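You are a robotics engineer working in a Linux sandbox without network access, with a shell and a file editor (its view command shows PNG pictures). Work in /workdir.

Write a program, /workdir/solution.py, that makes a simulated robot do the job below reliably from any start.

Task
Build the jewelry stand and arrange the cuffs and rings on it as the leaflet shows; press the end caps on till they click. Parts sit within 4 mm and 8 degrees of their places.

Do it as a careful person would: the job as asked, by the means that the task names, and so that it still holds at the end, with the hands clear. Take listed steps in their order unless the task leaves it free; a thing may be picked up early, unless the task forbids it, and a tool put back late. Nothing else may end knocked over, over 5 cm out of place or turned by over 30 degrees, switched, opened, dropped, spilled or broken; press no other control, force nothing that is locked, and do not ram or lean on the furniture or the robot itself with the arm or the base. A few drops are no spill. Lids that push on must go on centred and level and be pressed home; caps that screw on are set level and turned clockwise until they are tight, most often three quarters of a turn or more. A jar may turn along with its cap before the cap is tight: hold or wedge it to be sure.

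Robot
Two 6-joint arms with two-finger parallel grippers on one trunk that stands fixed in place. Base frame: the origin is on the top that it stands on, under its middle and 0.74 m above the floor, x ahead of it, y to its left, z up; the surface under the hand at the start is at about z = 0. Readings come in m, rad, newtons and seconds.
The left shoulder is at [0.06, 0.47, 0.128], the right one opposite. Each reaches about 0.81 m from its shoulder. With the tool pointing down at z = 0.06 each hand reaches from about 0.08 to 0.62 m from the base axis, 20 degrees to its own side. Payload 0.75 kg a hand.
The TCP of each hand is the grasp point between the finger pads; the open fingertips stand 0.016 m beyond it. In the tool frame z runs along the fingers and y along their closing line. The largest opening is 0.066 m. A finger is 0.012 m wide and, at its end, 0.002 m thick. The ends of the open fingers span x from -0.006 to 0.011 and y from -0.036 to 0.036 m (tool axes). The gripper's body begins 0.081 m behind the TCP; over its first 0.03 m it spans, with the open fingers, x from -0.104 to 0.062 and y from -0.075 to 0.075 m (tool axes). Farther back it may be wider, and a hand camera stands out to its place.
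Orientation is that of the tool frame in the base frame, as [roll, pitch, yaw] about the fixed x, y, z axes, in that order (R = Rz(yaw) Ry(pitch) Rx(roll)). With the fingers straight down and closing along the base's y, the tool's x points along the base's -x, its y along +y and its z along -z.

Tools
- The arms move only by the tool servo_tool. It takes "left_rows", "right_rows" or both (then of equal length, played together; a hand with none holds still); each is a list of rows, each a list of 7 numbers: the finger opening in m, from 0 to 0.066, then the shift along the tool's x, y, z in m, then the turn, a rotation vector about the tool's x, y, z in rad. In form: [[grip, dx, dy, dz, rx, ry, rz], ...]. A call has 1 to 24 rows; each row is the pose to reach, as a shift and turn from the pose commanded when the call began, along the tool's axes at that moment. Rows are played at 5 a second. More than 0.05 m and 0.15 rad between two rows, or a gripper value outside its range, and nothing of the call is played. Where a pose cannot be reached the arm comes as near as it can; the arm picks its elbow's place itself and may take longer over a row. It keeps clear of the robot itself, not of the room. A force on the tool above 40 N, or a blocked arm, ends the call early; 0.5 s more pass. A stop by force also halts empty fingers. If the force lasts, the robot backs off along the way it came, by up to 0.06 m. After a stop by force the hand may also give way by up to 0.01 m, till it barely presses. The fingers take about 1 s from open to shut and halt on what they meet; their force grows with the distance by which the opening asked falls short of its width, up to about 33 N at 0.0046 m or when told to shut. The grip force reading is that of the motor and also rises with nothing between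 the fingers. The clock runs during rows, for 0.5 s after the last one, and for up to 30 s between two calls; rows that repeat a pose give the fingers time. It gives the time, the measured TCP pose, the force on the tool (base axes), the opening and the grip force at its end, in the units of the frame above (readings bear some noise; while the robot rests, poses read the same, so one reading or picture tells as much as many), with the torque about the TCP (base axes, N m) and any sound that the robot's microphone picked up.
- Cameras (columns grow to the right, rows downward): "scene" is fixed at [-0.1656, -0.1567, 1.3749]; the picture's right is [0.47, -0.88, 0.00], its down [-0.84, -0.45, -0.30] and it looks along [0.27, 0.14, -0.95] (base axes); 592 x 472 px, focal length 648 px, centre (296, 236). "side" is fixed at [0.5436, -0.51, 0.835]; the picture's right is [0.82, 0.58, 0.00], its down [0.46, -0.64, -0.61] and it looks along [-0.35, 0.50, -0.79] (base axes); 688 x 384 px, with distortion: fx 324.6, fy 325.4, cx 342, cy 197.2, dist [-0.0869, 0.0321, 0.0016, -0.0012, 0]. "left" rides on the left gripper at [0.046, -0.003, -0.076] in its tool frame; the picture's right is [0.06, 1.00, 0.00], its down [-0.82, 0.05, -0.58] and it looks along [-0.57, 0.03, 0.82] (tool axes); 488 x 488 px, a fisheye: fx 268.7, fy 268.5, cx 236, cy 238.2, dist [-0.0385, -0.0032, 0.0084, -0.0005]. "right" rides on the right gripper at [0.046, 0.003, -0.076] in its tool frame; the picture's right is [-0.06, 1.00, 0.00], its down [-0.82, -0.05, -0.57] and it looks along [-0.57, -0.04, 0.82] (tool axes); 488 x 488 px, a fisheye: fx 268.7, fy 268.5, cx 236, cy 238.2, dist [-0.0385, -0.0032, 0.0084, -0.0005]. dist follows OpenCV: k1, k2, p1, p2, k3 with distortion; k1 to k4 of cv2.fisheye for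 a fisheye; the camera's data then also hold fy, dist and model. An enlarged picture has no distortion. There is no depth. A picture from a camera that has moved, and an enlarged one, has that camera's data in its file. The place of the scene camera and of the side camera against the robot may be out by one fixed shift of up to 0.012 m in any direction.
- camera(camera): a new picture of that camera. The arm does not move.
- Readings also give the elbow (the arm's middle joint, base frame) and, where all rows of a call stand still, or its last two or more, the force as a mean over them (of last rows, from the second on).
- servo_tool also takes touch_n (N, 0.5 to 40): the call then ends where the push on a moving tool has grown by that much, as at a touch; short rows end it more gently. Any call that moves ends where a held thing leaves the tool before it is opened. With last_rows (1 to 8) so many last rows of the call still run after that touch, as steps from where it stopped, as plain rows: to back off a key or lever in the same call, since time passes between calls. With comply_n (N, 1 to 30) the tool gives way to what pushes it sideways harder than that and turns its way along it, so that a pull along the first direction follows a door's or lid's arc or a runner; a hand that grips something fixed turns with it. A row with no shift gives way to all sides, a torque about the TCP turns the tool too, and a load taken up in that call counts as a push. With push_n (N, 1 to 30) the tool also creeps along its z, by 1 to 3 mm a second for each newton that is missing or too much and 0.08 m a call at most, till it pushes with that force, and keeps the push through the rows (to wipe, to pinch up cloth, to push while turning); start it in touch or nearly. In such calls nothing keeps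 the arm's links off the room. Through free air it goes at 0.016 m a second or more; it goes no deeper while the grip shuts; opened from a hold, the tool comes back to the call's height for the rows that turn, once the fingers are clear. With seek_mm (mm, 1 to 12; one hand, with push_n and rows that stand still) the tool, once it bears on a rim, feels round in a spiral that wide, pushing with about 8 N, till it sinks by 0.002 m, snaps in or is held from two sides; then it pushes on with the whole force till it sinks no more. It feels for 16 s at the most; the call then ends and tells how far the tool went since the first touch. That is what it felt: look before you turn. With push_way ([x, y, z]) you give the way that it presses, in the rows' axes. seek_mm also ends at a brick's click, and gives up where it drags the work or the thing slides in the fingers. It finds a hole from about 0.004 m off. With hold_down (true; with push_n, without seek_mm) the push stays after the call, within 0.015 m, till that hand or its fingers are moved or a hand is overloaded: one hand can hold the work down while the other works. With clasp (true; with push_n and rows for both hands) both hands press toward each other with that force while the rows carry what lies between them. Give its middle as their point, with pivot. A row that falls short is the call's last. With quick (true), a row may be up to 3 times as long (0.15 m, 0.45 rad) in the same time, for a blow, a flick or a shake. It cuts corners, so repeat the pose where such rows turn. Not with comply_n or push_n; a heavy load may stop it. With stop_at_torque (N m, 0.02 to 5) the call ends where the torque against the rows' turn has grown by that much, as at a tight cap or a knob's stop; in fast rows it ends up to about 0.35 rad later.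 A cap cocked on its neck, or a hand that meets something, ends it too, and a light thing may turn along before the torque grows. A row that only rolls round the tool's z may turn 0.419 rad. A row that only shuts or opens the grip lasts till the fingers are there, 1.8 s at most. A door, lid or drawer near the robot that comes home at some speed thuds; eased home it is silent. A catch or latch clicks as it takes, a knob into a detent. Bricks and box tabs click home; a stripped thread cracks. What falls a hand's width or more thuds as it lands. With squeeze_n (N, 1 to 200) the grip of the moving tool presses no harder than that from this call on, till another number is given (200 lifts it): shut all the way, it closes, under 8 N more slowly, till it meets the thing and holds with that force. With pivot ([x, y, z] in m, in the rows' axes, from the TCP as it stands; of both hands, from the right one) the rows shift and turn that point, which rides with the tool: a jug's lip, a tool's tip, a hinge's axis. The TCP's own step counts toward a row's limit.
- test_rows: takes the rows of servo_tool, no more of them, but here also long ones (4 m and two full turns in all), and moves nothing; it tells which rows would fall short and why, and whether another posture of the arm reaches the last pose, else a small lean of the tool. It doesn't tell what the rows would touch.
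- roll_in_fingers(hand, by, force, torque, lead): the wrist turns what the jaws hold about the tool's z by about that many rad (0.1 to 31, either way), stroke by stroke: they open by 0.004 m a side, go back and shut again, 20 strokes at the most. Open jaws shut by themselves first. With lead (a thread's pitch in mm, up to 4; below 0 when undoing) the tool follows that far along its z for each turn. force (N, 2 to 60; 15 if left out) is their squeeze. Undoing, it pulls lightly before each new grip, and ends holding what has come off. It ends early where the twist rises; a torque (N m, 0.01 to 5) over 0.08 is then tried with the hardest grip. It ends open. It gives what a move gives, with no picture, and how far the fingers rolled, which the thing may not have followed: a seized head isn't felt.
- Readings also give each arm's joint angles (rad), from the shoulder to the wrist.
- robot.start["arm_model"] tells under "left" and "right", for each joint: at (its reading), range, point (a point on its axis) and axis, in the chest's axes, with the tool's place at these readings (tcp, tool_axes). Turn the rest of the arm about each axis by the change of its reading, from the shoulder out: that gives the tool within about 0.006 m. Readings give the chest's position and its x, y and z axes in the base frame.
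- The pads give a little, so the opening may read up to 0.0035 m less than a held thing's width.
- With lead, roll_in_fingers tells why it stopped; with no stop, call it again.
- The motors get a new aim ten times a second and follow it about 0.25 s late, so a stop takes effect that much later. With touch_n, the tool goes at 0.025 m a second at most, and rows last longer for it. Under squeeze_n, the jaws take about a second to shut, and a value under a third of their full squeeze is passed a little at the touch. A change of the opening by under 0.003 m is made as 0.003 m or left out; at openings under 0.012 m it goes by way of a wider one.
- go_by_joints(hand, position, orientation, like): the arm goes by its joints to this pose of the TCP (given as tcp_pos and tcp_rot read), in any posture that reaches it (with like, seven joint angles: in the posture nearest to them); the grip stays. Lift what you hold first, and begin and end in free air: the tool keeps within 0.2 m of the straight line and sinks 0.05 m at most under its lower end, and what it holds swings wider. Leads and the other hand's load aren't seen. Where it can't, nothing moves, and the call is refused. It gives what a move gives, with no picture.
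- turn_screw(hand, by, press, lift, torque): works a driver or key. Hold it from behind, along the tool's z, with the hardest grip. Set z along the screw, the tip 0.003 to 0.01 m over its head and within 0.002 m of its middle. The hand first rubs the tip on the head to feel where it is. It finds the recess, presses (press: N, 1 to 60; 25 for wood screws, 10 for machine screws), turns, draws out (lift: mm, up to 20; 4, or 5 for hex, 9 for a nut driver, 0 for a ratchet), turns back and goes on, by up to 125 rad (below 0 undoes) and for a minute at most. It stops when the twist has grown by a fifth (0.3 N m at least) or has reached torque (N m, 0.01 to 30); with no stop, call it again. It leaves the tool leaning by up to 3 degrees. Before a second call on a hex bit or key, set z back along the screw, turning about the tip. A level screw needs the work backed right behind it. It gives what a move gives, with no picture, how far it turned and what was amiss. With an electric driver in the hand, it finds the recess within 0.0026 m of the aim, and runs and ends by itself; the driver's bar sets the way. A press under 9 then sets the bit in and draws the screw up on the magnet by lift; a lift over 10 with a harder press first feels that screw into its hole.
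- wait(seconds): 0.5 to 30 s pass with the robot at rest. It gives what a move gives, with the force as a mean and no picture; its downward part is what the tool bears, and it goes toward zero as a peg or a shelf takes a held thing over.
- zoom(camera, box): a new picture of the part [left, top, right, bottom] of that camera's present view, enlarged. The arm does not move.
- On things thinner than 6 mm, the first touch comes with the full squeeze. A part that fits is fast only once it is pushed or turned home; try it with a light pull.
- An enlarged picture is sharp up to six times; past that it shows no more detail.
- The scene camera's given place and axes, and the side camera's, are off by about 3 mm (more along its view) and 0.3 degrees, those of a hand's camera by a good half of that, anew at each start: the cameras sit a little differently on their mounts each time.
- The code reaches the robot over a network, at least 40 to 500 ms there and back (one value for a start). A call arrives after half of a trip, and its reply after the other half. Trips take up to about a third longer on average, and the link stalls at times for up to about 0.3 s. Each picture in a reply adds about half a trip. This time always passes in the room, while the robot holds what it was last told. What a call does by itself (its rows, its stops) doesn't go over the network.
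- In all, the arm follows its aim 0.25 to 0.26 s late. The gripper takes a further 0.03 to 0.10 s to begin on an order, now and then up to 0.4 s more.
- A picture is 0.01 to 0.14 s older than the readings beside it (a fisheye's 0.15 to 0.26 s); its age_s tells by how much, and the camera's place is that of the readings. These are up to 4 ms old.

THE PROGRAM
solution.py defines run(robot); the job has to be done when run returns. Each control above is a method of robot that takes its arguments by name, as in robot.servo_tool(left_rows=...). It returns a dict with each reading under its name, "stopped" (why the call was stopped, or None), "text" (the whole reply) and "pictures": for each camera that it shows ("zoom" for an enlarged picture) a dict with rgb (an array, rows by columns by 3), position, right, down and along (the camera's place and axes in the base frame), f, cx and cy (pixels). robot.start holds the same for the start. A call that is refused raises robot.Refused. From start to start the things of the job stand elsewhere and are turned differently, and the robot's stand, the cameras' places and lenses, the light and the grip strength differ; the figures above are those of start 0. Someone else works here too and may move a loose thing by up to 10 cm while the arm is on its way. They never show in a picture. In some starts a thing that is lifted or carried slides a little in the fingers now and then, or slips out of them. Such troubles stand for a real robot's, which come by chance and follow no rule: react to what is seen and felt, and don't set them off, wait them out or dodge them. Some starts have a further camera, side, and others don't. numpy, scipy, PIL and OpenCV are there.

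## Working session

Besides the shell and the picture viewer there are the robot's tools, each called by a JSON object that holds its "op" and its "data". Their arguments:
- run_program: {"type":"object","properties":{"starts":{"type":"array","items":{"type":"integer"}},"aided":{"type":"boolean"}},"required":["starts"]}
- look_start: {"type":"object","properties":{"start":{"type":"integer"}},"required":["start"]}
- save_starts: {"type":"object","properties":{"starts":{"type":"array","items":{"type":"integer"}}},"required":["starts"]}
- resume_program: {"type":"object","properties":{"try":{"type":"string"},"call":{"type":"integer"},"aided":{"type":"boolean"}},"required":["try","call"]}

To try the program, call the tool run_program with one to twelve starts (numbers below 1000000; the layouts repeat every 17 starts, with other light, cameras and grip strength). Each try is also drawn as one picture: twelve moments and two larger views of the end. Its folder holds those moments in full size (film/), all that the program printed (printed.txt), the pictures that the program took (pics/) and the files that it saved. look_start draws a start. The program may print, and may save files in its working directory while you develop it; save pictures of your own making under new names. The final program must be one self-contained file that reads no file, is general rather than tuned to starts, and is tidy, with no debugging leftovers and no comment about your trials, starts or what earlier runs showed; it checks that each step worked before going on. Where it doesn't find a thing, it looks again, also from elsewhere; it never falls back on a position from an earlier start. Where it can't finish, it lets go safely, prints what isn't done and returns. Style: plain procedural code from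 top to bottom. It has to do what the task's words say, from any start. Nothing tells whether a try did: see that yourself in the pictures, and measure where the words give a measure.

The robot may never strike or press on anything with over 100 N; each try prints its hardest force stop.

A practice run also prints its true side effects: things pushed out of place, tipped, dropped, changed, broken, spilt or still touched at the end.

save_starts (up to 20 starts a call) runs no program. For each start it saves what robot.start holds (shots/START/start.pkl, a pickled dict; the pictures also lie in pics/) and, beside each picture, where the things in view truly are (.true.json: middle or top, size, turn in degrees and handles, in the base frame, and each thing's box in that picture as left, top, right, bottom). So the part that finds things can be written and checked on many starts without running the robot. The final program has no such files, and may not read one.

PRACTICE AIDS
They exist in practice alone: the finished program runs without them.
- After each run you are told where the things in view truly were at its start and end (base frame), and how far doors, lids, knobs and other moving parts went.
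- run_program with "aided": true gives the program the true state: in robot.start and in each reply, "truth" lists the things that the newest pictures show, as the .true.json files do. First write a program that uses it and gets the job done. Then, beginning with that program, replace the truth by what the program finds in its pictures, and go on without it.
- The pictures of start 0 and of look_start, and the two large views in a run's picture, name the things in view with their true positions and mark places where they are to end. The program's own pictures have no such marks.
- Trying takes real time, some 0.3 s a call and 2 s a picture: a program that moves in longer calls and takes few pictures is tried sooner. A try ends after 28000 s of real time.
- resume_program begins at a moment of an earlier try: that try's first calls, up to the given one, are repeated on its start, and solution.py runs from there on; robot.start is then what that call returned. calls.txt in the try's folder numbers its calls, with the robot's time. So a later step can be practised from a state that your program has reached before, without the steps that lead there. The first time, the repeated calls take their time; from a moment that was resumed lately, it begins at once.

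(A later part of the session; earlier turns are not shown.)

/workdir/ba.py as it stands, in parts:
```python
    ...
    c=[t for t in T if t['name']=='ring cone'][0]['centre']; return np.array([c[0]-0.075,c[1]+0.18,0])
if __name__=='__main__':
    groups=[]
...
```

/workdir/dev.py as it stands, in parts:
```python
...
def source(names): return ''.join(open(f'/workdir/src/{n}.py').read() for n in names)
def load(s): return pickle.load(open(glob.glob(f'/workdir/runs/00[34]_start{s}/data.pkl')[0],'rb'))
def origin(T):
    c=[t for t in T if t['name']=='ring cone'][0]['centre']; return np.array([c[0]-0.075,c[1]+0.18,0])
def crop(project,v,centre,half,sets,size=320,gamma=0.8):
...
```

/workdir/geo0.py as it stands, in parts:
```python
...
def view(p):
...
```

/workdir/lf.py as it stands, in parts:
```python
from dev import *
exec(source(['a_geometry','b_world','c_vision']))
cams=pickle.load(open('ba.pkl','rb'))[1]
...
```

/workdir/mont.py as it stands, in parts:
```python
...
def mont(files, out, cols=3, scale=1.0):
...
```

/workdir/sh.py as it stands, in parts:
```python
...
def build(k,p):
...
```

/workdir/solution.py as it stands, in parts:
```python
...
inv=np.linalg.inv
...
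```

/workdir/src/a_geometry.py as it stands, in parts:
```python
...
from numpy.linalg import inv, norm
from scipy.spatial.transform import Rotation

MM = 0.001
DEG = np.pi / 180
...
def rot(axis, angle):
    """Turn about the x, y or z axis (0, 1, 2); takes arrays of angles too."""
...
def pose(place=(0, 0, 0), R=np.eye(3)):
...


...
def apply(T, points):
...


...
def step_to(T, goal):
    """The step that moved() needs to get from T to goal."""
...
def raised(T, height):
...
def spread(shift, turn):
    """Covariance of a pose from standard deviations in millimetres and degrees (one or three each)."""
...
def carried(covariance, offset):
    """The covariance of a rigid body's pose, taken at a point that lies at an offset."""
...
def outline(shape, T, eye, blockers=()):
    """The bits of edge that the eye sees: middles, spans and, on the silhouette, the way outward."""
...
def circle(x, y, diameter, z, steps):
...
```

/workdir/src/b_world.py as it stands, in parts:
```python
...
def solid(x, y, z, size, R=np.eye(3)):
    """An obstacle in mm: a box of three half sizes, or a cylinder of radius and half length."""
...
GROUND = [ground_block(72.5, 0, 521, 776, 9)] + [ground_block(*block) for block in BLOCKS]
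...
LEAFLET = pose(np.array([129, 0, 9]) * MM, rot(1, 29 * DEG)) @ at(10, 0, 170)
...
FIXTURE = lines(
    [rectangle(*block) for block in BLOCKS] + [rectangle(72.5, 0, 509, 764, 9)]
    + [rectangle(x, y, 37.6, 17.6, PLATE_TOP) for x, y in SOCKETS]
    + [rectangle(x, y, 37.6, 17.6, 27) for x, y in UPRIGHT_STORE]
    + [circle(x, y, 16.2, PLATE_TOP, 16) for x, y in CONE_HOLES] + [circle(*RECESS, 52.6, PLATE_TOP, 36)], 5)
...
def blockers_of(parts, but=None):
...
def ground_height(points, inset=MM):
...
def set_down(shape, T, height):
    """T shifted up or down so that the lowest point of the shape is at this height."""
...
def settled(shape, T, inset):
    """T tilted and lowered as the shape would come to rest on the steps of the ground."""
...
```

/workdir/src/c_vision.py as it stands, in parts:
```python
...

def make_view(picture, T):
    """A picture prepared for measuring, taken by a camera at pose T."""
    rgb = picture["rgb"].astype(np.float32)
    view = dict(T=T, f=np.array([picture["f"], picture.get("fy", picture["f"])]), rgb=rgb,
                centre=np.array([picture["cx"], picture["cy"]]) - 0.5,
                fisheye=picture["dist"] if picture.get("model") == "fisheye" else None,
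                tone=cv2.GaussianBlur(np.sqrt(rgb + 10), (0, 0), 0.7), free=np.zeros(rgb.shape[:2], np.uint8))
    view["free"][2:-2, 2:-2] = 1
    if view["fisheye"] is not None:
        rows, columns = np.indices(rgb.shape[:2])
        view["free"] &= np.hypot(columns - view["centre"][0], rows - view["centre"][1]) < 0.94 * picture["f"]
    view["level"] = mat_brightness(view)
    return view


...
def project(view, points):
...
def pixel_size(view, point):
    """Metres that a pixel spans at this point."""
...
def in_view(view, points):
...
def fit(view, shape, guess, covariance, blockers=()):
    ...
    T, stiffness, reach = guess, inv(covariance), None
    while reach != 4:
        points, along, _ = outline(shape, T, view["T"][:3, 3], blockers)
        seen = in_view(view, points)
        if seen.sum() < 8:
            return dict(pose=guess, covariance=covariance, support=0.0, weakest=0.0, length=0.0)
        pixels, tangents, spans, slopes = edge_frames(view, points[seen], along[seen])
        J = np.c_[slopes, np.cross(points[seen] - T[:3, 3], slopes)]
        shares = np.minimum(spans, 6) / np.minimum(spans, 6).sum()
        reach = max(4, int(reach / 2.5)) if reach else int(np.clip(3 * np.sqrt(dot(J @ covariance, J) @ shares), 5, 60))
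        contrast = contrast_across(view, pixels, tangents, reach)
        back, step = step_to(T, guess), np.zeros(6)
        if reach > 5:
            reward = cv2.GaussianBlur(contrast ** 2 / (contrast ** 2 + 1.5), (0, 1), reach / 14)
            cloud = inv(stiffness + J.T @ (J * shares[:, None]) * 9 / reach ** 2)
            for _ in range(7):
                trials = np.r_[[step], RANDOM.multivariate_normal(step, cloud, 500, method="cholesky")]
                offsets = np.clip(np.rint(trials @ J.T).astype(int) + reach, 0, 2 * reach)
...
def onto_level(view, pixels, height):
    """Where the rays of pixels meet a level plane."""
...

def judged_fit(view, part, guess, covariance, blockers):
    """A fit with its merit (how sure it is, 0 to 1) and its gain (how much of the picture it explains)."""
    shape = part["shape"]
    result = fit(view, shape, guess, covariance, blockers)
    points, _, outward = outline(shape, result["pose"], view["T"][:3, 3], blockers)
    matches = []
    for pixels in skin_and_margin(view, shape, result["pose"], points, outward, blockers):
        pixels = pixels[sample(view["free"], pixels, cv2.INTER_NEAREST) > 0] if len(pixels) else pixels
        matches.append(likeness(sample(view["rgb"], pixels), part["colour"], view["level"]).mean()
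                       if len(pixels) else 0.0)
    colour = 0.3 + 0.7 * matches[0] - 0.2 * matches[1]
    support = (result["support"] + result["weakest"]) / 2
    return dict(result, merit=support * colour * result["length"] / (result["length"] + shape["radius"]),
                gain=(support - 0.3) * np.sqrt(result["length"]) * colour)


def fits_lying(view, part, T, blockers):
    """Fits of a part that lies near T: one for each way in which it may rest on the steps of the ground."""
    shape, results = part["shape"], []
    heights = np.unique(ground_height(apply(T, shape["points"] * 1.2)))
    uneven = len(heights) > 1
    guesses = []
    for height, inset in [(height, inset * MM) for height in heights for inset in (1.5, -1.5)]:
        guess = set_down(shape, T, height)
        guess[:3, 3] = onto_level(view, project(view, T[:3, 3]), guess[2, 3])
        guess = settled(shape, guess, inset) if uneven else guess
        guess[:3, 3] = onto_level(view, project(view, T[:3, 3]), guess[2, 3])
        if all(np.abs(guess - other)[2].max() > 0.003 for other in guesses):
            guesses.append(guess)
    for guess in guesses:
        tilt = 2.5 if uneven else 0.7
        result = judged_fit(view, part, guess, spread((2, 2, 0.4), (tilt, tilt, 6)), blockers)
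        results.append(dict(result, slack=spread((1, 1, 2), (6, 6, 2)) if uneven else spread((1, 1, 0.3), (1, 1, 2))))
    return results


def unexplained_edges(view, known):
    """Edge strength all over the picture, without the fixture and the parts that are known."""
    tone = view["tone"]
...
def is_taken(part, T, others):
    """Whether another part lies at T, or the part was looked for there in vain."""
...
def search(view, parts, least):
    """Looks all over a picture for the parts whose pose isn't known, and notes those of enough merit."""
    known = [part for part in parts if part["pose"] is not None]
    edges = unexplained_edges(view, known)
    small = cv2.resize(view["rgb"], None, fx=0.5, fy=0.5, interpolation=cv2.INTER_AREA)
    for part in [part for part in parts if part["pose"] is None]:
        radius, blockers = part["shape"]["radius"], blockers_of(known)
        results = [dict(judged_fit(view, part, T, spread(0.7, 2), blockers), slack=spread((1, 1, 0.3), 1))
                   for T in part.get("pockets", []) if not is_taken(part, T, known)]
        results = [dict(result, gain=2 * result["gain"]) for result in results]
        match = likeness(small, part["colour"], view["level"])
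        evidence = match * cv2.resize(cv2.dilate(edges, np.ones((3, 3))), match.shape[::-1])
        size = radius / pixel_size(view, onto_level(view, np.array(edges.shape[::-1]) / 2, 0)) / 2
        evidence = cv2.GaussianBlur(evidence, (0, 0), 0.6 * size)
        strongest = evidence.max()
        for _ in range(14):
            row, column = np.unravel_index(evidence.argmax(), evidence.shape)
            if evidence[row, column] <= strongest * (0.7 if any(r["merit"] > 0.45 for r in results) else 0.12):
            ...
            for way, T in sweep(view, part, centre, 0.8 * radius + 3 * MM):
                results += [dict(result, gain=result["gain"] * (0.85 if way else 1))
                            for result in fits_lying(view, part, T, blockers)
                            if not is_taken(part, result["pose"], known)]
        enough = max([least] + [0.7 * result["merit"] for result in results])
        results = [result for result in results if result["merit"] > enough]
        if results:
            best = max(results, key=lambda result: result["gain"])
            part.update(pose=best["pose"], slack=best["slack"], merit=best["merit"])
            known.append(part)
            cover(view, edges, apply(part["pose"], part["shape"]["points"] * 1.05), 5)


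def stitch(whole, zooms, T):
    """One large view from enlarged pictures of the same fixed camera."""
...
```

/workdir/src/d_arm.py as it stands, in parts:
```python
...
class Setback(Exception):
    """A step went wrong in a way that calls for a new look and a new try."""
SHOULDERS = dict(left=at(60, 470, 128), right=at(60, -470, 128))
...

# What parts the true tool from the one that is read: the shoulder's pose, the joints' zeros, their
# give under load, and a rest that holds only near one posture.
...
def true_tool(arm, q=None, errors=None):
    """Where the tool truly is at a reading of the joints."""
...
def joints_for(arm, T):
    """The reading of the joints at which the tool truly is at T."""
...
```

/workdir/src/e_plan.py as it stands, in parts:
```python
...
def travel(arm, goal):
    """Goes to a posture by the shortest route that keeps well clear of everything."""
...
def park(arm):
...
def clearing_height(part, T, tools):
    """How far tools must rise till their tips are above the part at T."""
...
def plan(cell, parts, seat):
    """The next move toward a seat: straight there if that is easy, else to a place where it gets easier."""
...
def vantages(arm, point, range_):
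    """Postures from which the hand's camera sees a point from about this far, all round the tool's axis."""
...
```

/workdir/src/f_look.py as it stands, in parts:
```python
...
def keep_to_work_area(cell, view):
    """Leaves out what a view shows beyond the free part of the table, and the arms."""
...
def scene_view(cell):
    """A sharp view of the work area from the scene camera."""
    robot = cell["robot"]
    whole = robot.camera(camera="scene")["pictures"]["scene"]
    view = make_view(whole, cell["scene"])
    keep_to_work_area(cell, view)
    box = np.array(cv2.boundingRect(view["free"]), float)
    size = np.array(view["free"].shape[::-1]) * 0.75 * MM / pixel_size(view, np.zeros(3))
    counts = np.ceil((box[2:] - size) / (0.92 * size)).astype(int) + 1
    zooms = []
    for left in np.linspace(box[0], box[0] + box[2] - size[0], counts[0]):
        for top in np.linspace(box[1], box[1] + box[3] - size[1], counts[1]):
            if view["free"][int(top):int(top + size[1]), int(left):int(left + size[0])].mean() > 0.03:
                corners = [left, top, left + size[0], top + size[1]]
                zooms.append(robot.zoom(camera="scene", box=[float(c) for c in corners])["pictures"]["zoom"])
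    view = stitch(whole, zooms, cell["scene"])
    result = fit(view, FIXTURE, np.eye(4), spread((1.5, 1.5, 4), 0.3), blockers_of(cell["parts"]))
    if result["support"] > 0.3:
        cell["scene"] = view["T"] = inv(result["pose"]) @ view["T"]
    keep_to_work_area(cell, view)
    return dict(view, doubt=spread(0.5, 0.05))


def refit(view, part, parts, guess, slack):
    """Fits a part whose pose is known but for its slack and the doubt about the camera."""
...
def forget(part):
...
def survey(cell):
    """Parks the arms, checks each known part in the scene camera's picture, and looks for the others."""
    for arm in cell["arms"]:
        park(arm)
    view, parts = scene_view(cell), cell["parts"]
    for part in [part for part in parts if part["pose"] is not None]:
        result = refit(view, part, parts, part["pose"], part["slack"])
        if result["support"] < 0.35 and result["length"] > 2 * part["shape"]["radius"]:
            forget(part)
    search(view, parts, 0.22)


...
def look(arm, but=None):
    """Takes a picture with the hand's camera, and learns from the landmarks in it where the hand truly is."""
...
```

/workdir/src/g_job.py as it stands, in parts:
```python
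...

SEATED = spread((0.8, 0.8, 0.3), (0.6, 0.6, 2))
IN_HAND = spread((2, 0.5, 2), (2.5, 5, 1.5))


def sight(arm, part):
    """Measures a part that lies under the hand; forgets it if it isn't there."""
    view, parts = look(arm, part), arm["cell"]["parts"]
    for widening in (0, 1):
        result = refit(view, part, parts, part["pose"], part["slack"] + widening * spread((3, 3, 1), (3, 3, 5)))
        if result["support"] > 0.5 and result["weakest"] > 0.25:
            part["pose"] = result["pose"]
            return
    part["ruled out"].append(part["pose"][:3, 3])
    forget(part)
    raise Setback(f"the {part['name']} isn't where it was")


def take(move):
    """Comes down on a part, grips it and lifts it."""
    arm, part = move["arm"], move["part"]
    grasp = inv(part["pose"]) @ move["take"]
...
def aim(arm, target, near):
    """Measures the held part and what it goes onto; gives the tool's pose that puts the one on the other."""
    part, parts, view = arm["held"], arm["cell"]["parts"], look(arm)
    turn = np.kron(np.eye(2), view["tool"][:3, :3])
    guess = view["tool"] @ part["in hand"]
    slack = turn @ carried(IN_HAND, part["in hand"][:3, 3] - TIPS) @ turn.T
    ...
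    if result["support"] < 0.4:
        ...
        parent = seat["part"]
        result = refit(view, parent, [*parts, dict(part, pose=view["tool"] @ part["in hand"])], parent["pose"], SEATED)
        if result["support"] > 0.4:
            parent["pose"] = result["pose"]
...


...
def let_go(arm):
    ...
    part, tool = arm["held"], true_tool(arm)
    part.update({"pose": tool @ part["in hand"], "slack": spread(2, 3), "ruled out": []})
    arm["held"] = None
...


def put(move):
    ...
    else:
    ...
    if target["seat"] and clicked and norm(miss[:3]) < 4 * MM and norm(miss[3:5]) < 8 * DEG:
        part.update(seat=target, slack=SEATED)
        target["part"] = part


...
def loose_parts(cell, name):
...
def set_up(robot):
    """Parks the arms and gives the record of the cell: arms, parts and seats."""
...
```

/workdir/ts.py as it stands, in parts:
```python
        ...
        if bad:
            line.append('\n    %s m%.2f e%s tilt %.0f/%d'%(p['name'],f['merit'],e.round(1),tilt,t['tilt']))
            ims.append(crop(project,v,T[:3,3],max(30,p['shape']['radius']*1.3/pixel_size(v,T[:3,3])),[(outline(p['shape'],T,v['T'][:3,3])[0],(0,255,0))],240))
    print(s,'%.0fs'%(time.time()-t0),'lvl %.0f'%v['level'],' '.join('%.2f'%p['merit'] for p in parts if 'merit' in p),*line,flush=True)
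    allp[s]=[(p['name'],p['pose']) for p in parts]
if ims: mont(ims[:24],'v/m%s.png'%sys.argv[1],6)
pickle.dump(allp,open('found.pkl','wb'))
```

```bash
cd /workdir; cat > src/z_debug.py <<'E'


import time as _time, os as _os, pickle as _pickle, traceback as _tb
np.set_printoptions(precision=1,suppress=True,linewidth=220)
_S=dict(clock=0,truth=None,O=None,n=0,pic=0,ov=None,cell=None,f=None,t0=_time.time())
def _L(*a):
    _S['f'].write('%.0f '%_S['clock']+' '.join(str(x) for x in a)+'\n'); _S['f'].flush()
class _Spy:
    def __init__(s,r): s._r=r; s.Refused=r.Refused; s.start=r.start
    def __getattr__(s,n):
        f=getattr(s._r,n)
        def g(*a,**k):
            r=f(*a,**k); _S['clock']=r.get('clock',_S['clock']); _S['n']+=1; _S['r']=r
            if r.get('truth'): _S['truth']=r['truth']
            odd=[l for l in r['text'].split('\n') if l and not l.startswith(('clock','left_','right_','chest','left joints','right joints')) and n not in('camera','zoom')]
            if odd or r.get('stopped'): _L('   REPLY',_S['n'],r.get('stopped'),odd)
            return r
        return g
def _things(t): return t['things'] if isinstance(t,dict) else t
def _err(part,T):
    if not _S['truth'] or _S['O'] is None or T is None: return ''
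    c=apply(T,np.array([0,0,0.004*(part['kind']=='cuff')]))
    cand=[t for t in _things(_S['truth']) if part['kind'] in t['name'].replace('earring','').replace('ring cone','cone') and (part['kind'] not in('cuff','ring') or part['colour'] in t['name'])]
    if not cand: return 'no truth'
    t=min(cand,key=lambda t:norm(np.array(t['centre'])-_S['O']-c))
    return 'err%s tilt %.0f/%s'%((c-np.array(t['centre'])+_S['O'])*1e3,np.degrees(np.arccos(np.clip(T[2,2],-1,1))),t.get('tilt'))
def _p(T): return 'None' if T is None else '%s%s'%(T[:3,3]*1e3,Rotation.from_matrix(T[:3,:3]).as_euler('xyz',degrees=True).round())
def _wrap(name):
    def deco(w):
        f=globals()[name]; globals()[name]=lambda *a,**k:w(f,*a,**k)
    return deco
def _flush():
    if _S['ov'] is not None: cv2.imwrite('ov/%03d.jpg'%_S['ov'][2],_S['ov'][1][...,::-1],[cv2.IMWRITE_JPEG_QUALITY,88])
    _S['ov']=None
def _draw(view,shape,T,blockers,col):
    k=2 if view['fisheye'] is not None else 1
    if _S['ov'] is None or _S['ov'][0] is not view['rgb']:
        _flush(); im=(255*(view['rgb']/255)**0.7).astype(np.uint8); im[view['free']==0]//=2
        _S['ov']=(view['rgb'],cv2.resize(im,None,fx=k,fy=k,interpolation=cv2.INTER_CUBIC),_S['n'])
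    P=outline(shape,T,view['T'][:3,3],blockers)[0]
    for u in (project(view,P[in_view(view,P)])+0.5)*k-0.5 if len(P) else []:
        cv2.circle(_S['ov'][1],tuple(np.rint(u*16).astype(int).tolist()),10,col,-1,cv2.LINE_AA,4)
@_wrap('fit')
def _(f,view,shape,guess,cov,blockers=()):
    r=f(view,shape,guess,cov,blockers); _S['fit']=r; _S['fits']=_S.get('fits',[])[-5:]+[r]
    if view['fisheye'] is not None and not _S.get('searching'): _draw(view,shape,r['pose'],blockers,(0,255,0) if 'planes' in shape else (255,255,0))
    return r
@_wrap('search')
def _(f,view,parts,least):
    new=[p for p in parts if p['pose'] is None]; t=_time.process_time(); _S['searching']=1
    if view['fisheye'] is None and new: _pickle.dump(dict(rgb=view['rgb'].astype(np.uint8),T=view['T'],f=view['f'],centre=view['centre'],free=np.packbits(view['free']),known=[p['pose'] for p in parts],base=_S['cell']['base']),open('view%03d.pkl'%_S['n'],'wb'))
    f(view,parts,least); _S['searching']=0
    _L('search',_S['n'],'%.0fs'%(_time.process_time()-t))
    for p in new: _L('   found',p['name'],_p(p['pose']),'m%.2f'%p.get('merit',0),_err(p,p['pose']))
    _draw(view,FIXTURE,np.eye(4),(),(255,255,0))
    for p in parts:
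        if p['pose'] is not None: _draw(view,p['shape'],p['pose'],blockers_of(parts,p),(0,255,0))
    _flush()
@_wrap('set_up')
def _(f,robot):
    _S['cell']=f(robot); return _S['cell']
@_wrap('locate_plate')
def _(f,cell):
    f(cell); _L('plate',_p(inv(cell['base'])),_S['O'])
@_wrap('calibrate_mount')
def _(f,arm):
    f(arm); _L('mount',_p(arm['mount']),'%.2f'%_S['fit']['support'])
@_wrap('look')
def _(f,arm,but=None):
    v=f(arm,but); r=_S['fit']; _L('  look',_S['n'],arm['hand'][0],'sup %.2f len %.2f'%(r['support'],r['length']),'' if v['located'] else 'LOST','corr',step_to(pose(v['tool'][:3,3]),r['pose'])[3:]*1e3,(_S.get('pre',v['tool'])[:3,3]-v['tool'][:3,3])*1e3,'rest',arm['errors'][18:]*1e3); return v
@_wrap('play')
def _(f,arm,c):
    r=f(arm,c)
    if 'shoulder' in arm: _S['pre']=true_tool(arm)
    return r
@_wrap('sight')
def _(f,arm,part):
    T=part['pose']
    try: f(arm,part)
    finally: _L('  sight',part['name'],'sup %.2f/%.2f'%(_S['fit']['support'],_S['fit']['weakest']),'moved',step_to(T,_S['fit']['pose'])*np.r_[[1e3]*3,[57.3]*3],_p(part['pose']),_err(part,part['pose']))
@_wrap('aim')
def _(f,arm,target,near):
    part=arm['held']; H=part['in hand']; T=f(arm,target,near); k=len(target['parents'])
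    _L('  aim','sup',['%.2f'%r['support'] for r in _S['fits'][-2-k:]],'slid',step_to(H,part['in hand'])*np.r_[[1e3]*3,[57.3]*3],'goal',step_to(target['pose'],T@part['in hand'])[:3]*1e3,_err(part,true_tool(arm)@part['in hand'])); return T
@_wrap('glide')
def _(f,arm,T,learn=True):
    f(arm,T,learn); e=step_to(T,true_tool(arm))*1e3; _L('      glide',_S['n'],'z%.1f'%(T[2,3]*1e3),'miss',e,'F',np.array(_S['r'][arm['hand']+'_contact_force']),'sag',arm['sag']*1e3,'band',arm['band'])
@_wrap('travel')
def _(f,arm,q):
    t=_S['clock']; a=arm['adrift']; f(arm,q); _L('    travel',_S['n'],arm['hand'][0],'%.0fs'%(_S['clock']-t),'q',(q*57.3).round(),'miss',(arm['q']-q)*1e3,'resync' if a else '')
@_wrap('lower')
def _(f,arm,T,entry):
    h=f(arm,T,entry); _L('  lower','%.1f of %.0f'%(h*1e3,entry*1e3)); return h
@_wrap('set_grip')
def _(f,arm,o):
    f(arm,o); _L('    grip %.1f -> %.1f'%(o*1e3,arm['opening']*1e3),_S['r'][arm['hand']+'_grip_force'])
@_wrap('press_home')
def _(f,arm):
    g=globals()['play']; T=true_tool(arm)
    def p(arm,c):
        r=g(arm,c); _L('    press',step_to(T,true_tool(arm))*1e3,np.array(_S['r'][arm['hand']+'_contact_force'])); return r
    globals()['play']=p
    try: r=f(arm)
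    finally: globals()['play']=g
    _L('  pressed',r); return r
@_wrap('plan')
def _(f,cell,parts,seat):
    t=_time.process_time(); m=f(cell,parts,seat)
    _L('PLAN',_S['n'],seat['name'],m['arm']['hand'],'cost %.1f'%m['cost'],'direct' if m['target'] is seat else 'VIA '+_p(m['target']['pose']),'w%.0f'%(m['width']*1e3),'tilts %.0f %.0f'%tuple(np.degrees(np.arccos(-m[k][2,2])) for k in('take','put')),'%.1fs'%(_time.process_time()-t)); return m
@_wrap('put')
def _(f,m):
    f(m); _L('PUT',m['part']['name'],'seated' if m['part']['seat'] else 'loose',_p(m['part']['pose']))
_init=Setback.__init__
def _sb(s,*a): _L('SETBACK',_S['n'],*a); _init(s,*a)
Setback.__init__=_sb
@_wrap('run')
def _run(f,robot): pass
E
python3 - <<'E'
s=open('/workdir/src/z_debug.py').read()
s=s.replace('''@_wrap('run')
def _run(f,robot): pass
''','''_real_run=run
def run(robot):
    _os.makedirs('ov',exist_ok=True); _S['f']=open('log.txt','w'); t=robot.start.get('truth')
    if t:
        _S['truth']=t; c=[x['centre'] for x in _things(t) if x['name']=='ring cone' and abs(x['centre'][2]-0.047)<0.002]
        for x,y in [(x,y) for x in (.375,.325) for y in (.06,.01,-.04)]:
            if any(abs(k[0]-x-.075)<.003 and min(abs(k[1]-y+.18),abs(k[1]-y+.235))<.002 for k in c): _S['O']=np.array([x,y,0])
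    try: _real_run(_Spy(robot))
    except Exception: _L(_tb.format_exc()); raise
    finally: _flush(); _L('END calls',_S['n'],'cpu %.0f real %.0f'%(_time.process_time(),_time.time()-_S['t0']))
''')
open('/workdir/src/z_debug.py','w').write(s)
E
cat > build.sh <<'E'
#!/bin/bash
# build.sh [extra pieces...]
cd /workdir/src; cat a_geometry.py b_world.py c_vision.py d_arm.py e_plan.py f_look.py g_job.py $(for p in "$@"; do echo $p.py; done) > ../solution.py; cd ..; python3 -m py_compile solution.py && wc -l solution.py
E
chmod +x build.sh
cat > tp.py <<'E'
from dev import *
exec(source(['a_geometry','b_world','c_vision','d_arm','e_plan','f_look','g_job']))
def fake(O):
    global go_by_joints
    go_by_joints=lambda arm,q:arm.update(q=q,command=q,adrift=False,opening=0.066)
    cell=set_up(None); cell['base']=pose(-O)
    for arm in cell['arms']: arm['shoulder']=cell['base']@SHOULDERS[arm['hand']]
    fixed = [solid(0, 0, 15, (50, 15)), solid(-40, 0, 300, (28, 300), rot(1, -8 * DEG)),
             solid(60, 470, 60, (105, 60)), solid(60, -470, 60, (105, 60)),
             solid(830, 0, 300, (100, 900, 600)), solid(300, 750, 300, (900, 100, 600))]
    cell["fixed"] = [solid(0, 0, -100, (900, 900, 100)), *GROUND, (LEAFLET, np.array([12, 215, 175]) * MM)]
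    cell["fixed"] += [(cell["base"] @ T, size) for T, size in fixed]
    return cell
def err(p,truth,O):
    T=p['pose']; c=apply(T,np.array([0,0,0.004*(p['kind']=='cuff')]))
    cand=[t for t in truth if p['kind'] in t['name'].replace('earring','').replace('ring cone','cone') and (p['kind'] not in('cuff','ring') or p['colour'] in t['name'])]
    t=min(cand,key=lambda t:norm(np.array(t['centre'])-O-c)); return (c-np.array(t['centre'])+O)*1e3,t
if __name__=='__main__':
  cams=pickle.load(open('ba.pkl','rb'))[1]; ims=[]
  for s in map(int,sys.argv[1:]):
    d=load(s); O=origin(d['truth']); t0=time.time(); cell=fake(O); parts=cell['parts']
    v=stitch(d['scene'],[t for t in d['tiles'] if t],cams[s]); keep_to_work_area(cell,v)
    search(v,parts,0.22); line=[]
    for p in parts:
        if p['pose'] is None: line.append(p['name']+' NONE'); continue
        T=p['pose']; e,t=err(p,d['truth'],O); tilt=np.degrees(np.arccos(np.clip(T[2,2],-1,1)))
        if norm(e)>2.5 or (p['kind']!='bar' and min(abs(tilt-t['tilt']),abs(180-tilt-t['tilt'])+99*(p['kind']!='ring'))>5) or p['merit']<0.3:
            line.append('\n    %s m%.2f e%s tilt %.0f/%d'%(p['name'],p['merit'],e.round(1),tilt,t['tilt']))
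            ims.append(crop(project,v,T[:3,3],max(30,p['shape']['radius']*1.3/pixel_size(v,T[:3,3])),[(outline(p['shape'],T,v['T'][:3,3])[0],(0,255,0))],240))
    print(s,'%.0fs'%(time.time()-t0),' '.join('%.2f'%p['merit'] for p in parts if 'merit' in p),*line,flush=True)
    pickle.dump((O,[p['pose'] for p in parts]),open(f'v/found{s}.pkl','wb'))
  if ims: mont(ims[:24],'v/m%s.png'%sys.argv[1],6)
E
export OMP_NUM_THREADS=1 OPENBLAS_NUM_THREADS=1; (python3 tp.py 0 1 2 3 4 5 6 7 8 > v/a.txt 2>&1 &  python3 tp.py 9 10 11 12 13 14 15 16 > v/b.txt 2>&1; wait); cat v/a.txt v/b.txt
```

```text
0 15s 0.43 0.59 0.67 0.41 0.53 0.60 0.55 0.43 0.42 0.54 0.58 0.58 0.57 0.50 0.49 0.59 
    gold cap m0.58 e[ 0.2  1.6 -5. ] tilt 6/12 
    silver cuff m0.49 e[ 141.5 -104.3   19.1] tilt 4/0
1 15s 0.52 0.54 0.66 0.47 0.59 0.60 0.52 0.41 0.40 0.53 0.57 0.63 0.52 0.59 0.41 0.61 
    gold cap m0.63 e[-0.4  0.8 -0.1] tilt 7/0
2 21s 0.59 0.58 0.58 0.49 0.55 0.45 0.44 0.42 0.51 0.66 0.67 0.55 0.46 0.36 0.61 velvet bar NONE 
    walnut upright m0.45 e[ 0.4 -1.3  6.1] tilt 94/90 
    silver cuff m0.36 e[236.3  54.3  28.2] tilt 1/0
3 16s 0.53 0.69 0.56 0.53 0.61 0.59 0.46 0.43 0.43 0.67 0.62 0.48 0.57 0.45 0.47 0.62 
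    gold cap m0.62 e[ 0.4  0.5 -0. ] tilt 6/0 
    silver ring m0.62 e[ 0.9 -1.1 -0.7] tilt 13/0
4 19s 0.52 0.64 0.66 0.51 0.44 0.59 0.41 0.40 0.57 0.49 0.55 0.60 0.32 0.49 0.41 walnut upright NONE 
    silver ring m0.41 e[  2.7 782.6   2.1] tilt 106/0
5 24s 0.47 0.58 0.44 0.51 0.56 0.51 0.31 0.42 0.40 0.53 0.62 0.26 0.65 0.45 0.49 0.60 
    gold cap m0.62 e[ 0.4 -1.  -0. ] tilt 9/0 
    gold cap m0.26 e[ 224.1 -125.    20.1] tilt 61/0 
    silver cuff m0.49 e[184.3 293.5  24.1] tilt 4/13
6 8s 0.53 0.65 0.59 0.55 0.58 0.57 0.57 0.45 0.41 0.59 0.64 0.61 0.52 0.51 0.46 0.34 
    pink dish m0.65 e[ 1.2 -0.1 -0.7] tilt 175/0 
    gold cap m0.61 e[ 0.7  0.5 -0. ] tilt 6/0
7 11s 0.50 0.59 0.56 0.32 0.51 0.53 0.49 0.38 0.32 0.62 0.73 0.70 0.67 0.45 0.48 0.76 
    gold cap m0.73 e[-1.6  1.5 -5. ] tilt 9/12 
    silver cuff m0.48 e[182.6  69.1  19.1] tilt 4/0
8 13s 0.46 0.69 0.56 0.62 0.58 0.63 0.53 0.42 0.41 0.49 0.64 0.56 0.63 0.62 0.47 0.54 
    silver cuff m0.47 e[ 99.2 208.9  19.1] tilt 1/0
9 10s 0.44 0.50 0.61 0.72 0.57 0.51 0.52 0.43 0.43 0.51 0.73 0.63 0.60 0.50 0.48 0.51
10 16s 0.57 0.55 0.69 0.49 0.71 0.62 0.35 0.41 0.34 0.63 0.73 0.66 0.79 0.54 0.50 0.80 
    silver cuff m0.50 e[139.4 148.8  19.1] tilt 2/0
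11 12s 0.49 0.60 0.61 0.69 0.36 0.60 0.50 0.36 0.34 0.62 0.54 0.67 0.63 0.54 0.47 0.77 
    silver cuff m0.47 e[106.2  61.8  19.1] tilt 9/0
12 12s 0.48 0.63 0.70 0.42 0.76 0.62 0.55 0.42 0.40 0.60 0.65 0.45 0.65 0.57 0.47 0.39 
    red ring m0.76 e[ 0.8 -0.2 -0.5] tilt 10/0 
    walnut upright m0.55 e[ 0.7  1.3 -3.1] tilt 89/87
13 16s 0.45 0.66 0.73 0.48 0.51 0.56 0.48 0.44 0.41 0.55 0.70 0.52 0.71 0.53 0.50 0.35 
    gold ring m0.71 e[ 1.5 -0.6 -0.9] tilt 17/0 
    silver cuff m0.50 e[ 173.9 -235.3   19.1] tilt 2/0
14 14s 0.47 0.61 0.59 0.53 0.61 0.62 0.44 0.43 0.54 0.65 0.58 0.64 0.52 0.42 0.37 walnut upright NONE 
    silver ring m0.37 e[-0.6 -0.6 -5.5] tilt 6/31
15 11s 0.42 0.55 0.70 0.80 0.27 0.50 0.55 0.40 0.36 0.51 0.60 0.57 0.69 0.63 0.44 0.46 
    red ring m0.27 e[-0.6 -0.  -0.5] tilt 2/0
16 8s 0.46 0.47 0.56 0.54 0.59 0.53 0.61 0.49 0.49 0.55 0.71 0.53 0.65 0.44 0.47 0.53
```

View /workdir/v/m0.png

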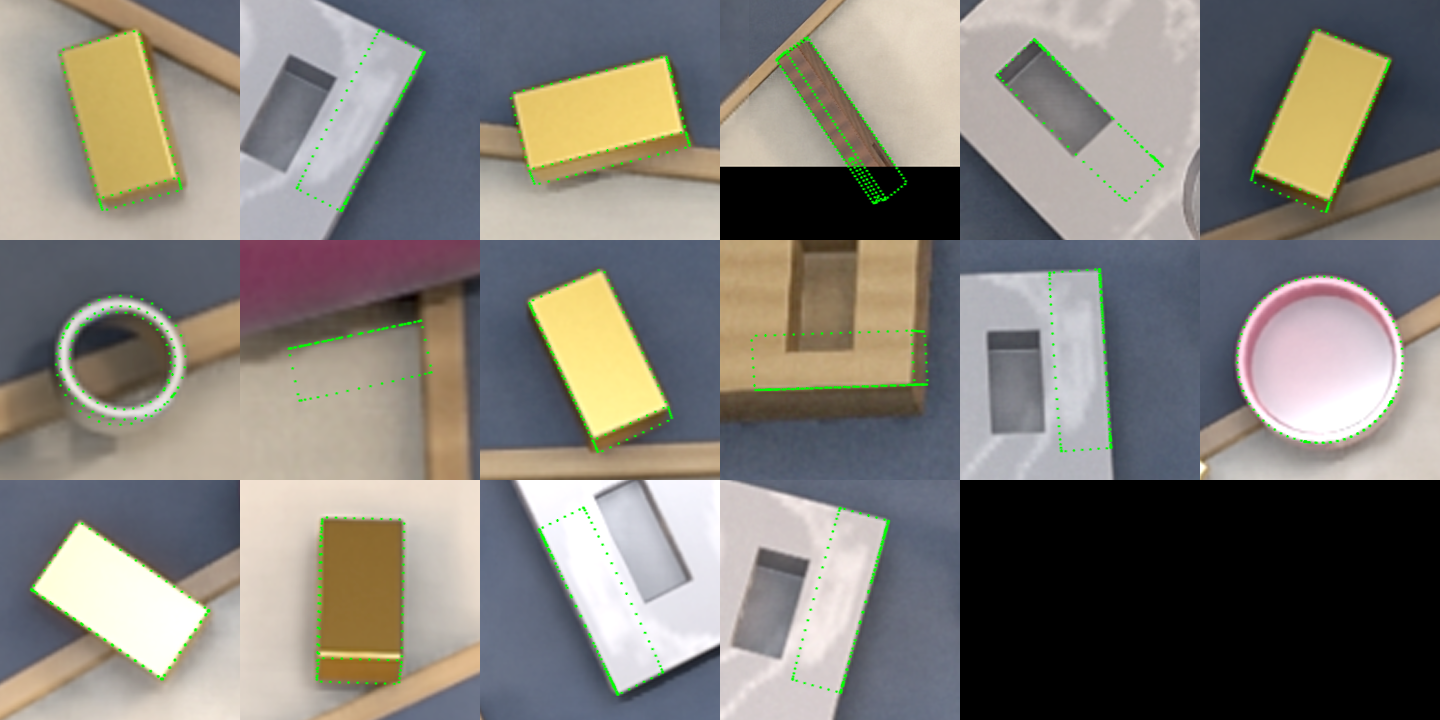

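```bash
cd /workdir; cat > ed.py <<'E'
def sub(path,a,b,n=1):
    path='/workdir/src/'+path+'.py'
    s=open(path).read(); assert s.count(a)==n,(path,a,s.count(a)); open(path,'w').write(s.replace(a,b))
def func(path,name,new):
    import re
    path='/workdir/src/'+path+'.py'; s=open(path).read()
    i=s.index('\ndef '+name+'(')+1; m=re.search(r'\n\n\n(?=\S)',s[i:]); j=i+m.start() if m else len(s.rstrip('\n'))
    open(path,'w').write(s[:i]+new.strip('\n')+s[j:] if new else s[:i-2]+s[j:])
E
python3 - <<'E'
from ed import *
sub('a_geometry','from scipy.spatial.transform','from scipy.spatial.distance import cdist\nfrom scipy.spatial.transform')
sub('c_vision','''        shares = np.minimum(spans, 6) / np.minimum(spans, 6).sum()
''','''        spans = spans / np.maximum(np.maximum(1 - cdist(pixels, pixels) / 4, 0) @ np.minimum(spans, 4) / 4, 1)
        shares = np.minimum(spans, 6) / np.minimum(spans, 6).sum()
''')
func('c_vision','fits_lying','''
def fits_lying(view, part, T, blockers):
    """Fits of a part that lies near T: one for each way in which it may rest on the steps of the ground."""
    shape, guesses, results = part["shape"], [], []
    heights = np.unique(ground_height(apply(T, shape["points"] * 1.2)))

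    def resting(T, guess, inset):
        for _ in range(2):
            guess[:3, 3] = onto_level(view, project(view, T[:3, 3]), guess[2, 3])
            guess = settled(shape, guess, inset) if len(heights) > 1 else guess
        return guess

    for height, inset in [(height, inset * MM) for height in heights for inset in (1, -2)]:
        guess = resting(T, set_down(shape, T, height), inset)
        if all(np.abs(guess - other)[2] @ [1, 1, 1, 30] > 0.06 for other in guesses):
            guesses.append(guess)
            result = refit(view, part, guess, spread((2, 2, 0.4), (0.6, 0.6, 6)), blockers)
            if len(heights) > 1:
                result = refit(view, part, resting(result["pose"], result["pose"].copy(), inset), LYING, blockers)
            results.append(result)
    return results
''')
sub('c_vision','''def judged_fit(view, part, guess, covariance, blockers):
    """A fit with its merit (how sure it is, 0 to 1) and its gain (how much of the picture it explains)."""
    shape = part["shape"]
    result = fit(view, shape, guess, covariance, blockers)''','''def refit(view, part, guess, slack, blockers):
    """A fit with its merit (how sure it is, 0 to 1) and its gain (how much of the picture it explains)."""
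    shape = part["shape"]
    result = fit(view, shape, guess, slack + carried(view["doubt"], guess[:3, 3]), blockers)''')
sub('c_vision','''        results = [dict(judged_fit(view, part, T, spread(0.7, 2), blockers), slack=spread((1, 1, 0.3), 1))
                   for T in part.get("pockets", []) if not is_taken(part, T, known)]
''','''        results = [refit(view, part, T, SEATED, blockers) for T in part.get("pockets", []) if not is_taken(part, T, known)]
''')
sub('c_vision','''part.update(pose=best["pose"], slack=best["slack"], merit=best["merit"])''','''part.update(pose=best["pose"], merit=best["merit"])''')
sub('c_vision','''    view = dict(T=T, f=''','''    view = dict(T=T, doubt=spread(0.2, 0.02), f=''')
sub('c_vision','''vision

def make_view''','''vision

LYING = spread((1, 1, 0.4), (0.7, 0.7, 2.5))
SEATED = spread((0.8, 0.8, 0.3), (0.6, 0.6, 2))
LOOSE = spread((3, 3, 2), 4)


def make_view''')
func('f_look','refit','')
sub('f_look','''refit(view, part, parts, part["pose"], part["slack"])''','''refit(view, part, part["pose"], LYING, blockers_of(parts, part))''')
sub('f_look','''    return dict(view, doubt=spread(0.5, 0.05))''','''    return view''')
sub('g_job','''SEATED = spread((0.8, 0.8, 0.3), (0.6, 0.6, 2))\n''','')
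func('g_job','sight','''
def sight(arm, part):
    """Measures a part that lies under the hand; forgets it if it isn't there."""
    view, blockers = look(arm, part), blockers_of(arm["cell"]["parts"], part)
    results = [refit(view, part, part["pose"], LYING, blockers)]
    if np.ptp(ground_height(apply(part["pose"], part["shape"]["points"] * 1.2))) > 0:
        results += fits_lying(view, part, part["pose"], blockers)
    results.append(refit(view, part, part["pose"], LOOSE, blockers))
    scores = [result["support"] for result in results]
    best = results[np.argmax(scores - np.r_[0, np.full(len(scores) - 2, 0.03), 0.08])]
    if best["support"] < 0.45 or best["weakest"] < 0.2:
        part["ruled out"].append(part["pose"][:3, 3])
        forget(part)
        raise Setback(f"the {part['name']} isn't where it was")
    part["pose"] = best["pose"]
''')
sub('g_job','''        result = refit(view, parent, [*parts, dict(part, pose=view["tool"] @ part["in hand"])], parent["pose"], SEATED)
''','''        blockers = [*blockers_of(parts, parent), (part["shape"], view["tool"] @ part["in hand"])]
        result = refit(view, parent, parent["pose"], SEATED, blockers)
''')
sub('g_job','''"slack": spread(2, 3), ''','')
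sub('g_job','''        part.update(seat=target, slack=SEATED)
        target["part"] = part''','''        part["seat"], target["part"] = target, part''')
sub('z_debug',''''sup %.2f/%.2f'%(_S['fit']['support'],_S['fit']['weakest']),'moved',step_to(T,_S['fit']['pose'])*np.r_[[1e3]*3,[57.3]*3],''',
 '''' '.join('%.2f/%.2f'%(r['support'],r['weakest']) for r in _S['fits'] if r['length']<8*part['shape']['radius']*4 and 'planes' in r['_s']),'moved',step_to(T,part['pose'] if part['pose'] is not None else T)*np.r_[[1e3]*3,[57.3]*3],''')
sub('z_debug','''    T=part['pose']
    try:''','''    T=part['pose']; _S['fits']=[]
    try:''')
sub('z_debug','''_S['fit']=r; _S['fits']=_S.get('fits',[])[-5:]+[r]''','''_S['fit']=r; _S['fits']=_S.get('fits',[])[-9:]+[dict(r,_s=shape)]''')
E
export OMP_NUM_THREADS=1 OPENBLAS_NUM_THREADS=1; (python3 tp.py 0 1 2 3 4 5 6 7 8 > v/a.txt 2>&1 &  python3 tp.py 9 10 11 12 13 14 15 16 > v/b.txt 2>&1; wait); cat v/a.txt v/b.txt
```

```text
0 26s 0.42 0.58 0.63 0.41 0.53 0.58 0.55 0.42 0.40 0.54 0.57 0.61 0.54 0.51 0.42 0.55
1 33s 0.52 0.54 0.66 0.46 0.58 0.52 0.45 0.40 0.39 0.52 0.57 0.55 0.49 0.58 0.38 0.58 
    walnut upright m0.45 e[ 0.3  0.3 -0.1] tilt 180/0
2 36s 0.59 0.55 0.56 0.49 0.54 0.45 0.42 0.41 0.50 0.63 0.61 0.54 0.46 0.36 0.56 velvet bar NONE 
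    silver cuff m0.36 e[168.2  74.9  28.1] tilt 1/0
3 21s 0.52 0.68 0.55 0.52 0.59 0.59 0.46 0.42 0.41 0.63 0.55 0.48 0.56 0.45 0.46 0.46 
    silver ring m0.46 e[ 0.5 -0.2 -0.7] tilt 8/0
4 39s 0.52 0.64 0.65 0.50 0.44 0.58 0.40 0.39 0.55 0.54 0.42 0.58 0.47 0.22 walnut upright NONE black cuff NONE 
    silver ring m0.22 e[-74.3 700.9  -3.1] tilt 90/0
5 55s 0.45 0.57 0.44 0.51 0.56 0.50 0.30 0.40 0.40 0.53 0.49 0.23 0.33 0.45 0.31 
    walnut upright m0.30 e[ 0.5 -0.4  0.4] tilt 90/90 
    gold cap m0.23 e[ -31.6 -212.3   12.6] tilt 83/0 
    gold ring m0.33 e[-55.3 264.1  -9.5] tilt 0/0 
    silver cuff m0.31 e[112.1 460.9   9.1] tilt 88/13 silver ring NONE
6 18s 0.53 0.48 0.55 0.53 0.57 0.56 0.55 0.44 0.39 0.57 0.60 0.49 0.46 0.48 0.44 0.38 
    silver ring m0.38 e[ 1.9 -4.4 -0.5] tilt 0/0
7 15s 0.51 0.59 0.53 0.32 0.51 0.53 0.48 0.37 0.31 0.61 0.65 0.64 0.65 0.44 0.35 0.71
8 38s 0.45 0.67 0.55 0.60 0.57 0.63 0.52 0.40 0.41 0.49 0.63 0.55 0.60 0.60 0.37 0.54 
    silver ring m0.54 e[ 2.4  0.7 -0.5] tilt 0/0
9 15s 0.41 0.49 0.57 0.66 0.54 0.50 0.52 0.41 0.41 0.49 0.69 0.62 0.54 0.49 0.46 0.49 
    gold ring m0.54 e[-1.6  2.2 -0.5] tilt 0/0
10 41s 0.56 0.55 0.65 0.46 0.65 0.61 0.34 0.39 0.33 0.60 0.66 0.64 0.73 0.52 0.40 0.76
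11 19s 0.48 0.60 0.58 0.65 0.34 0.57 0.49 0.35 0.33 0.59 0.47 0.66 0.60 0.53 0.41 0.72
12 23s 0.48 0.64 0.65 0.40 0.54 0.62 0.55 0.40 0.39 0.58 0.64 0.45 0.62 0.56 0.46 0.36 
    walnut upright m0.55 e[ 0.7  1.2 -3.1] tilt 89/87
13 26s 0.44 0.60 0.67 0.47 0.48 0.55 0.46 0.43 0.39 0.53 0.65 0.48 0.65 0.52 0.36 0.36 
    gold ring m0.65 e[ 1.5 -0.5 -0.7] tilt 19/0 
    silver ring m0.36 e[ 3.8 -1.5 -0.5] tilt 0/0
14 33s 0.45 0.61 0.57 0.53 0.61 0.61 0.42 0.41 0.54 0.64 0.57 0.60 0.53 0.42 0.31 walnut upright NONE 
    silver ring m0.31 e[-0.3 -0.9 -5.5] tilt 0/31
15 18s 0.42 0.55 0.67 0.75 0.25 0.50 0.54 0.38 0.34 0.50 0.61 0.54 0.64 0.59 0.41 0.43 
    red ring m0.25 e[-0.5 -0.  -0.5] tilt 1/0
16 19s 0.46 0.46 0.56 0.53 0.59 0.53 0.60 0.48 0.47 0.56 0.61 0.52 0.63 0.42 0.43 0.48
```

```bash
cd /workdir; cat > tq.py <<'E'
import tp
from tp import *
def mock(arm,path,learn=True): arm['q']=path[-1]; arm['rows']=arm.get('rows',0)+len(path); arm['low']=true_tool(arm,path)[:,2,3]
tp.drive=mock
for s in map(int,sys.argv[1:]):
    O,P=pickle.load(open(f'v/found{s}.pkl','rb')); cell=fake(O); truth=load(s)['truth']; out=[]; t0=time.time()
    for p,T in zip(cell['parts'],P):
        p['pose']=T
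        if T is not None and norm(err(p,truth,O)[0])>10: p['pose']=None
    for arm in cell['arms']:
        side=np.sign(SHOULDERS[arm['hand']][1,3])
        if s<3: out.append(str([len(vantages(arm,np.array([x,side*y,20])*MM,0.19)) for x,y in ((-40,60),(-20,20),(-60,0),(-130,260))]+[len(vantages(arm,apply(cell['base'],np.array([x,side*y,10])*MM),0.18)) for x,y in ((430, 330), (400, 140), (260, 300), (250, 80), (100, 220), (300, 480))]))
    for seat in cell['seats']:
        for k in range(3):
            L=loose_parts(cell,seat['name'])
            if not L: out.append('-'); break
            try:
                m=plan(cell,L,seat); arm=m['arm']; part=m['part']
                for a in cell['arms']:
                    if a is not arm: park(a)
                arm['opening']=m['width']+MARGIN
                travel(arm,joints_for(arm,raised(m['take'],clearing_height(part,part['pose'],m['take'])+HOVER)))
                part['in hand']=inv(m['take'])@part['pose']; part['pose']=None; arm['held']=part
                travel(arm,joints_for(arm,raised(m['put'],m['target']['entry']+4*MM+HOVER))); arm['held']=None
                part['pose']=m['put']@part['in hand']
            except Setback as e: out.append('%s:%s'%(seat['name'],e)); arm['held']=None; break
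            out.append('%s%s%s:%.0f(%.0f,%.0f)'%(seat['name'].split()[1][:2],arm['hand'][0].upper(),'' if m['target'] is seat else '*',m['cost'],*[np.degrees(np.arccos(-m[k][2,2])) for k in('take','put')]))
            if m['target'] is seat: part['seat']=seat; break
    print(s,O[:2]*1e3,'%.0fs'%(time.time()-t0),'rows',sum(a.get('rows',0) for a in cell['arms']),*out,flush=True)
E
export OMP_NUM_THREADS=1 OPENBLAS_NUM_THREADS=1; (python3 tq.py 0 1 2 3 4 5 6 7 8 > v/a.txt 2>&1 &  python3 tq.py 9 10 11 12 13 14 15 16 > v/b.txt 2>&1; wait); cat v/a.txt v/b.txt
```

```text
Traceback (most recent call last):
  File "/workdir/tq.py", line 18, in <module>
    m=plan(cell,L,seat); arm=m['arm']; part=m['part']
  File "<string>", line 1029, in plan
  File "<string>", line 988, in grasp_costs
  File "<string>", line 892, in gaps
  File "<string>", line 786, in links
ValueError: cannot reshape array of size 0 into shape (0,4,newaxis,3)
Traceback (most recent call last):
  File "/workdir/tq.py", line 18, in <module>
    m=plan(cell,L,seat); arm=m['arm']; part=m['part']
  File "<string>", line 1029, in plan
  File "<string>", line 988, in grasp_costs
  File "<string>", line 892, in gaps
  File "<string>", line 786, in links
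ValueError: cannot reshape array of size 0 into shape (0,4,newaxis,3)
```

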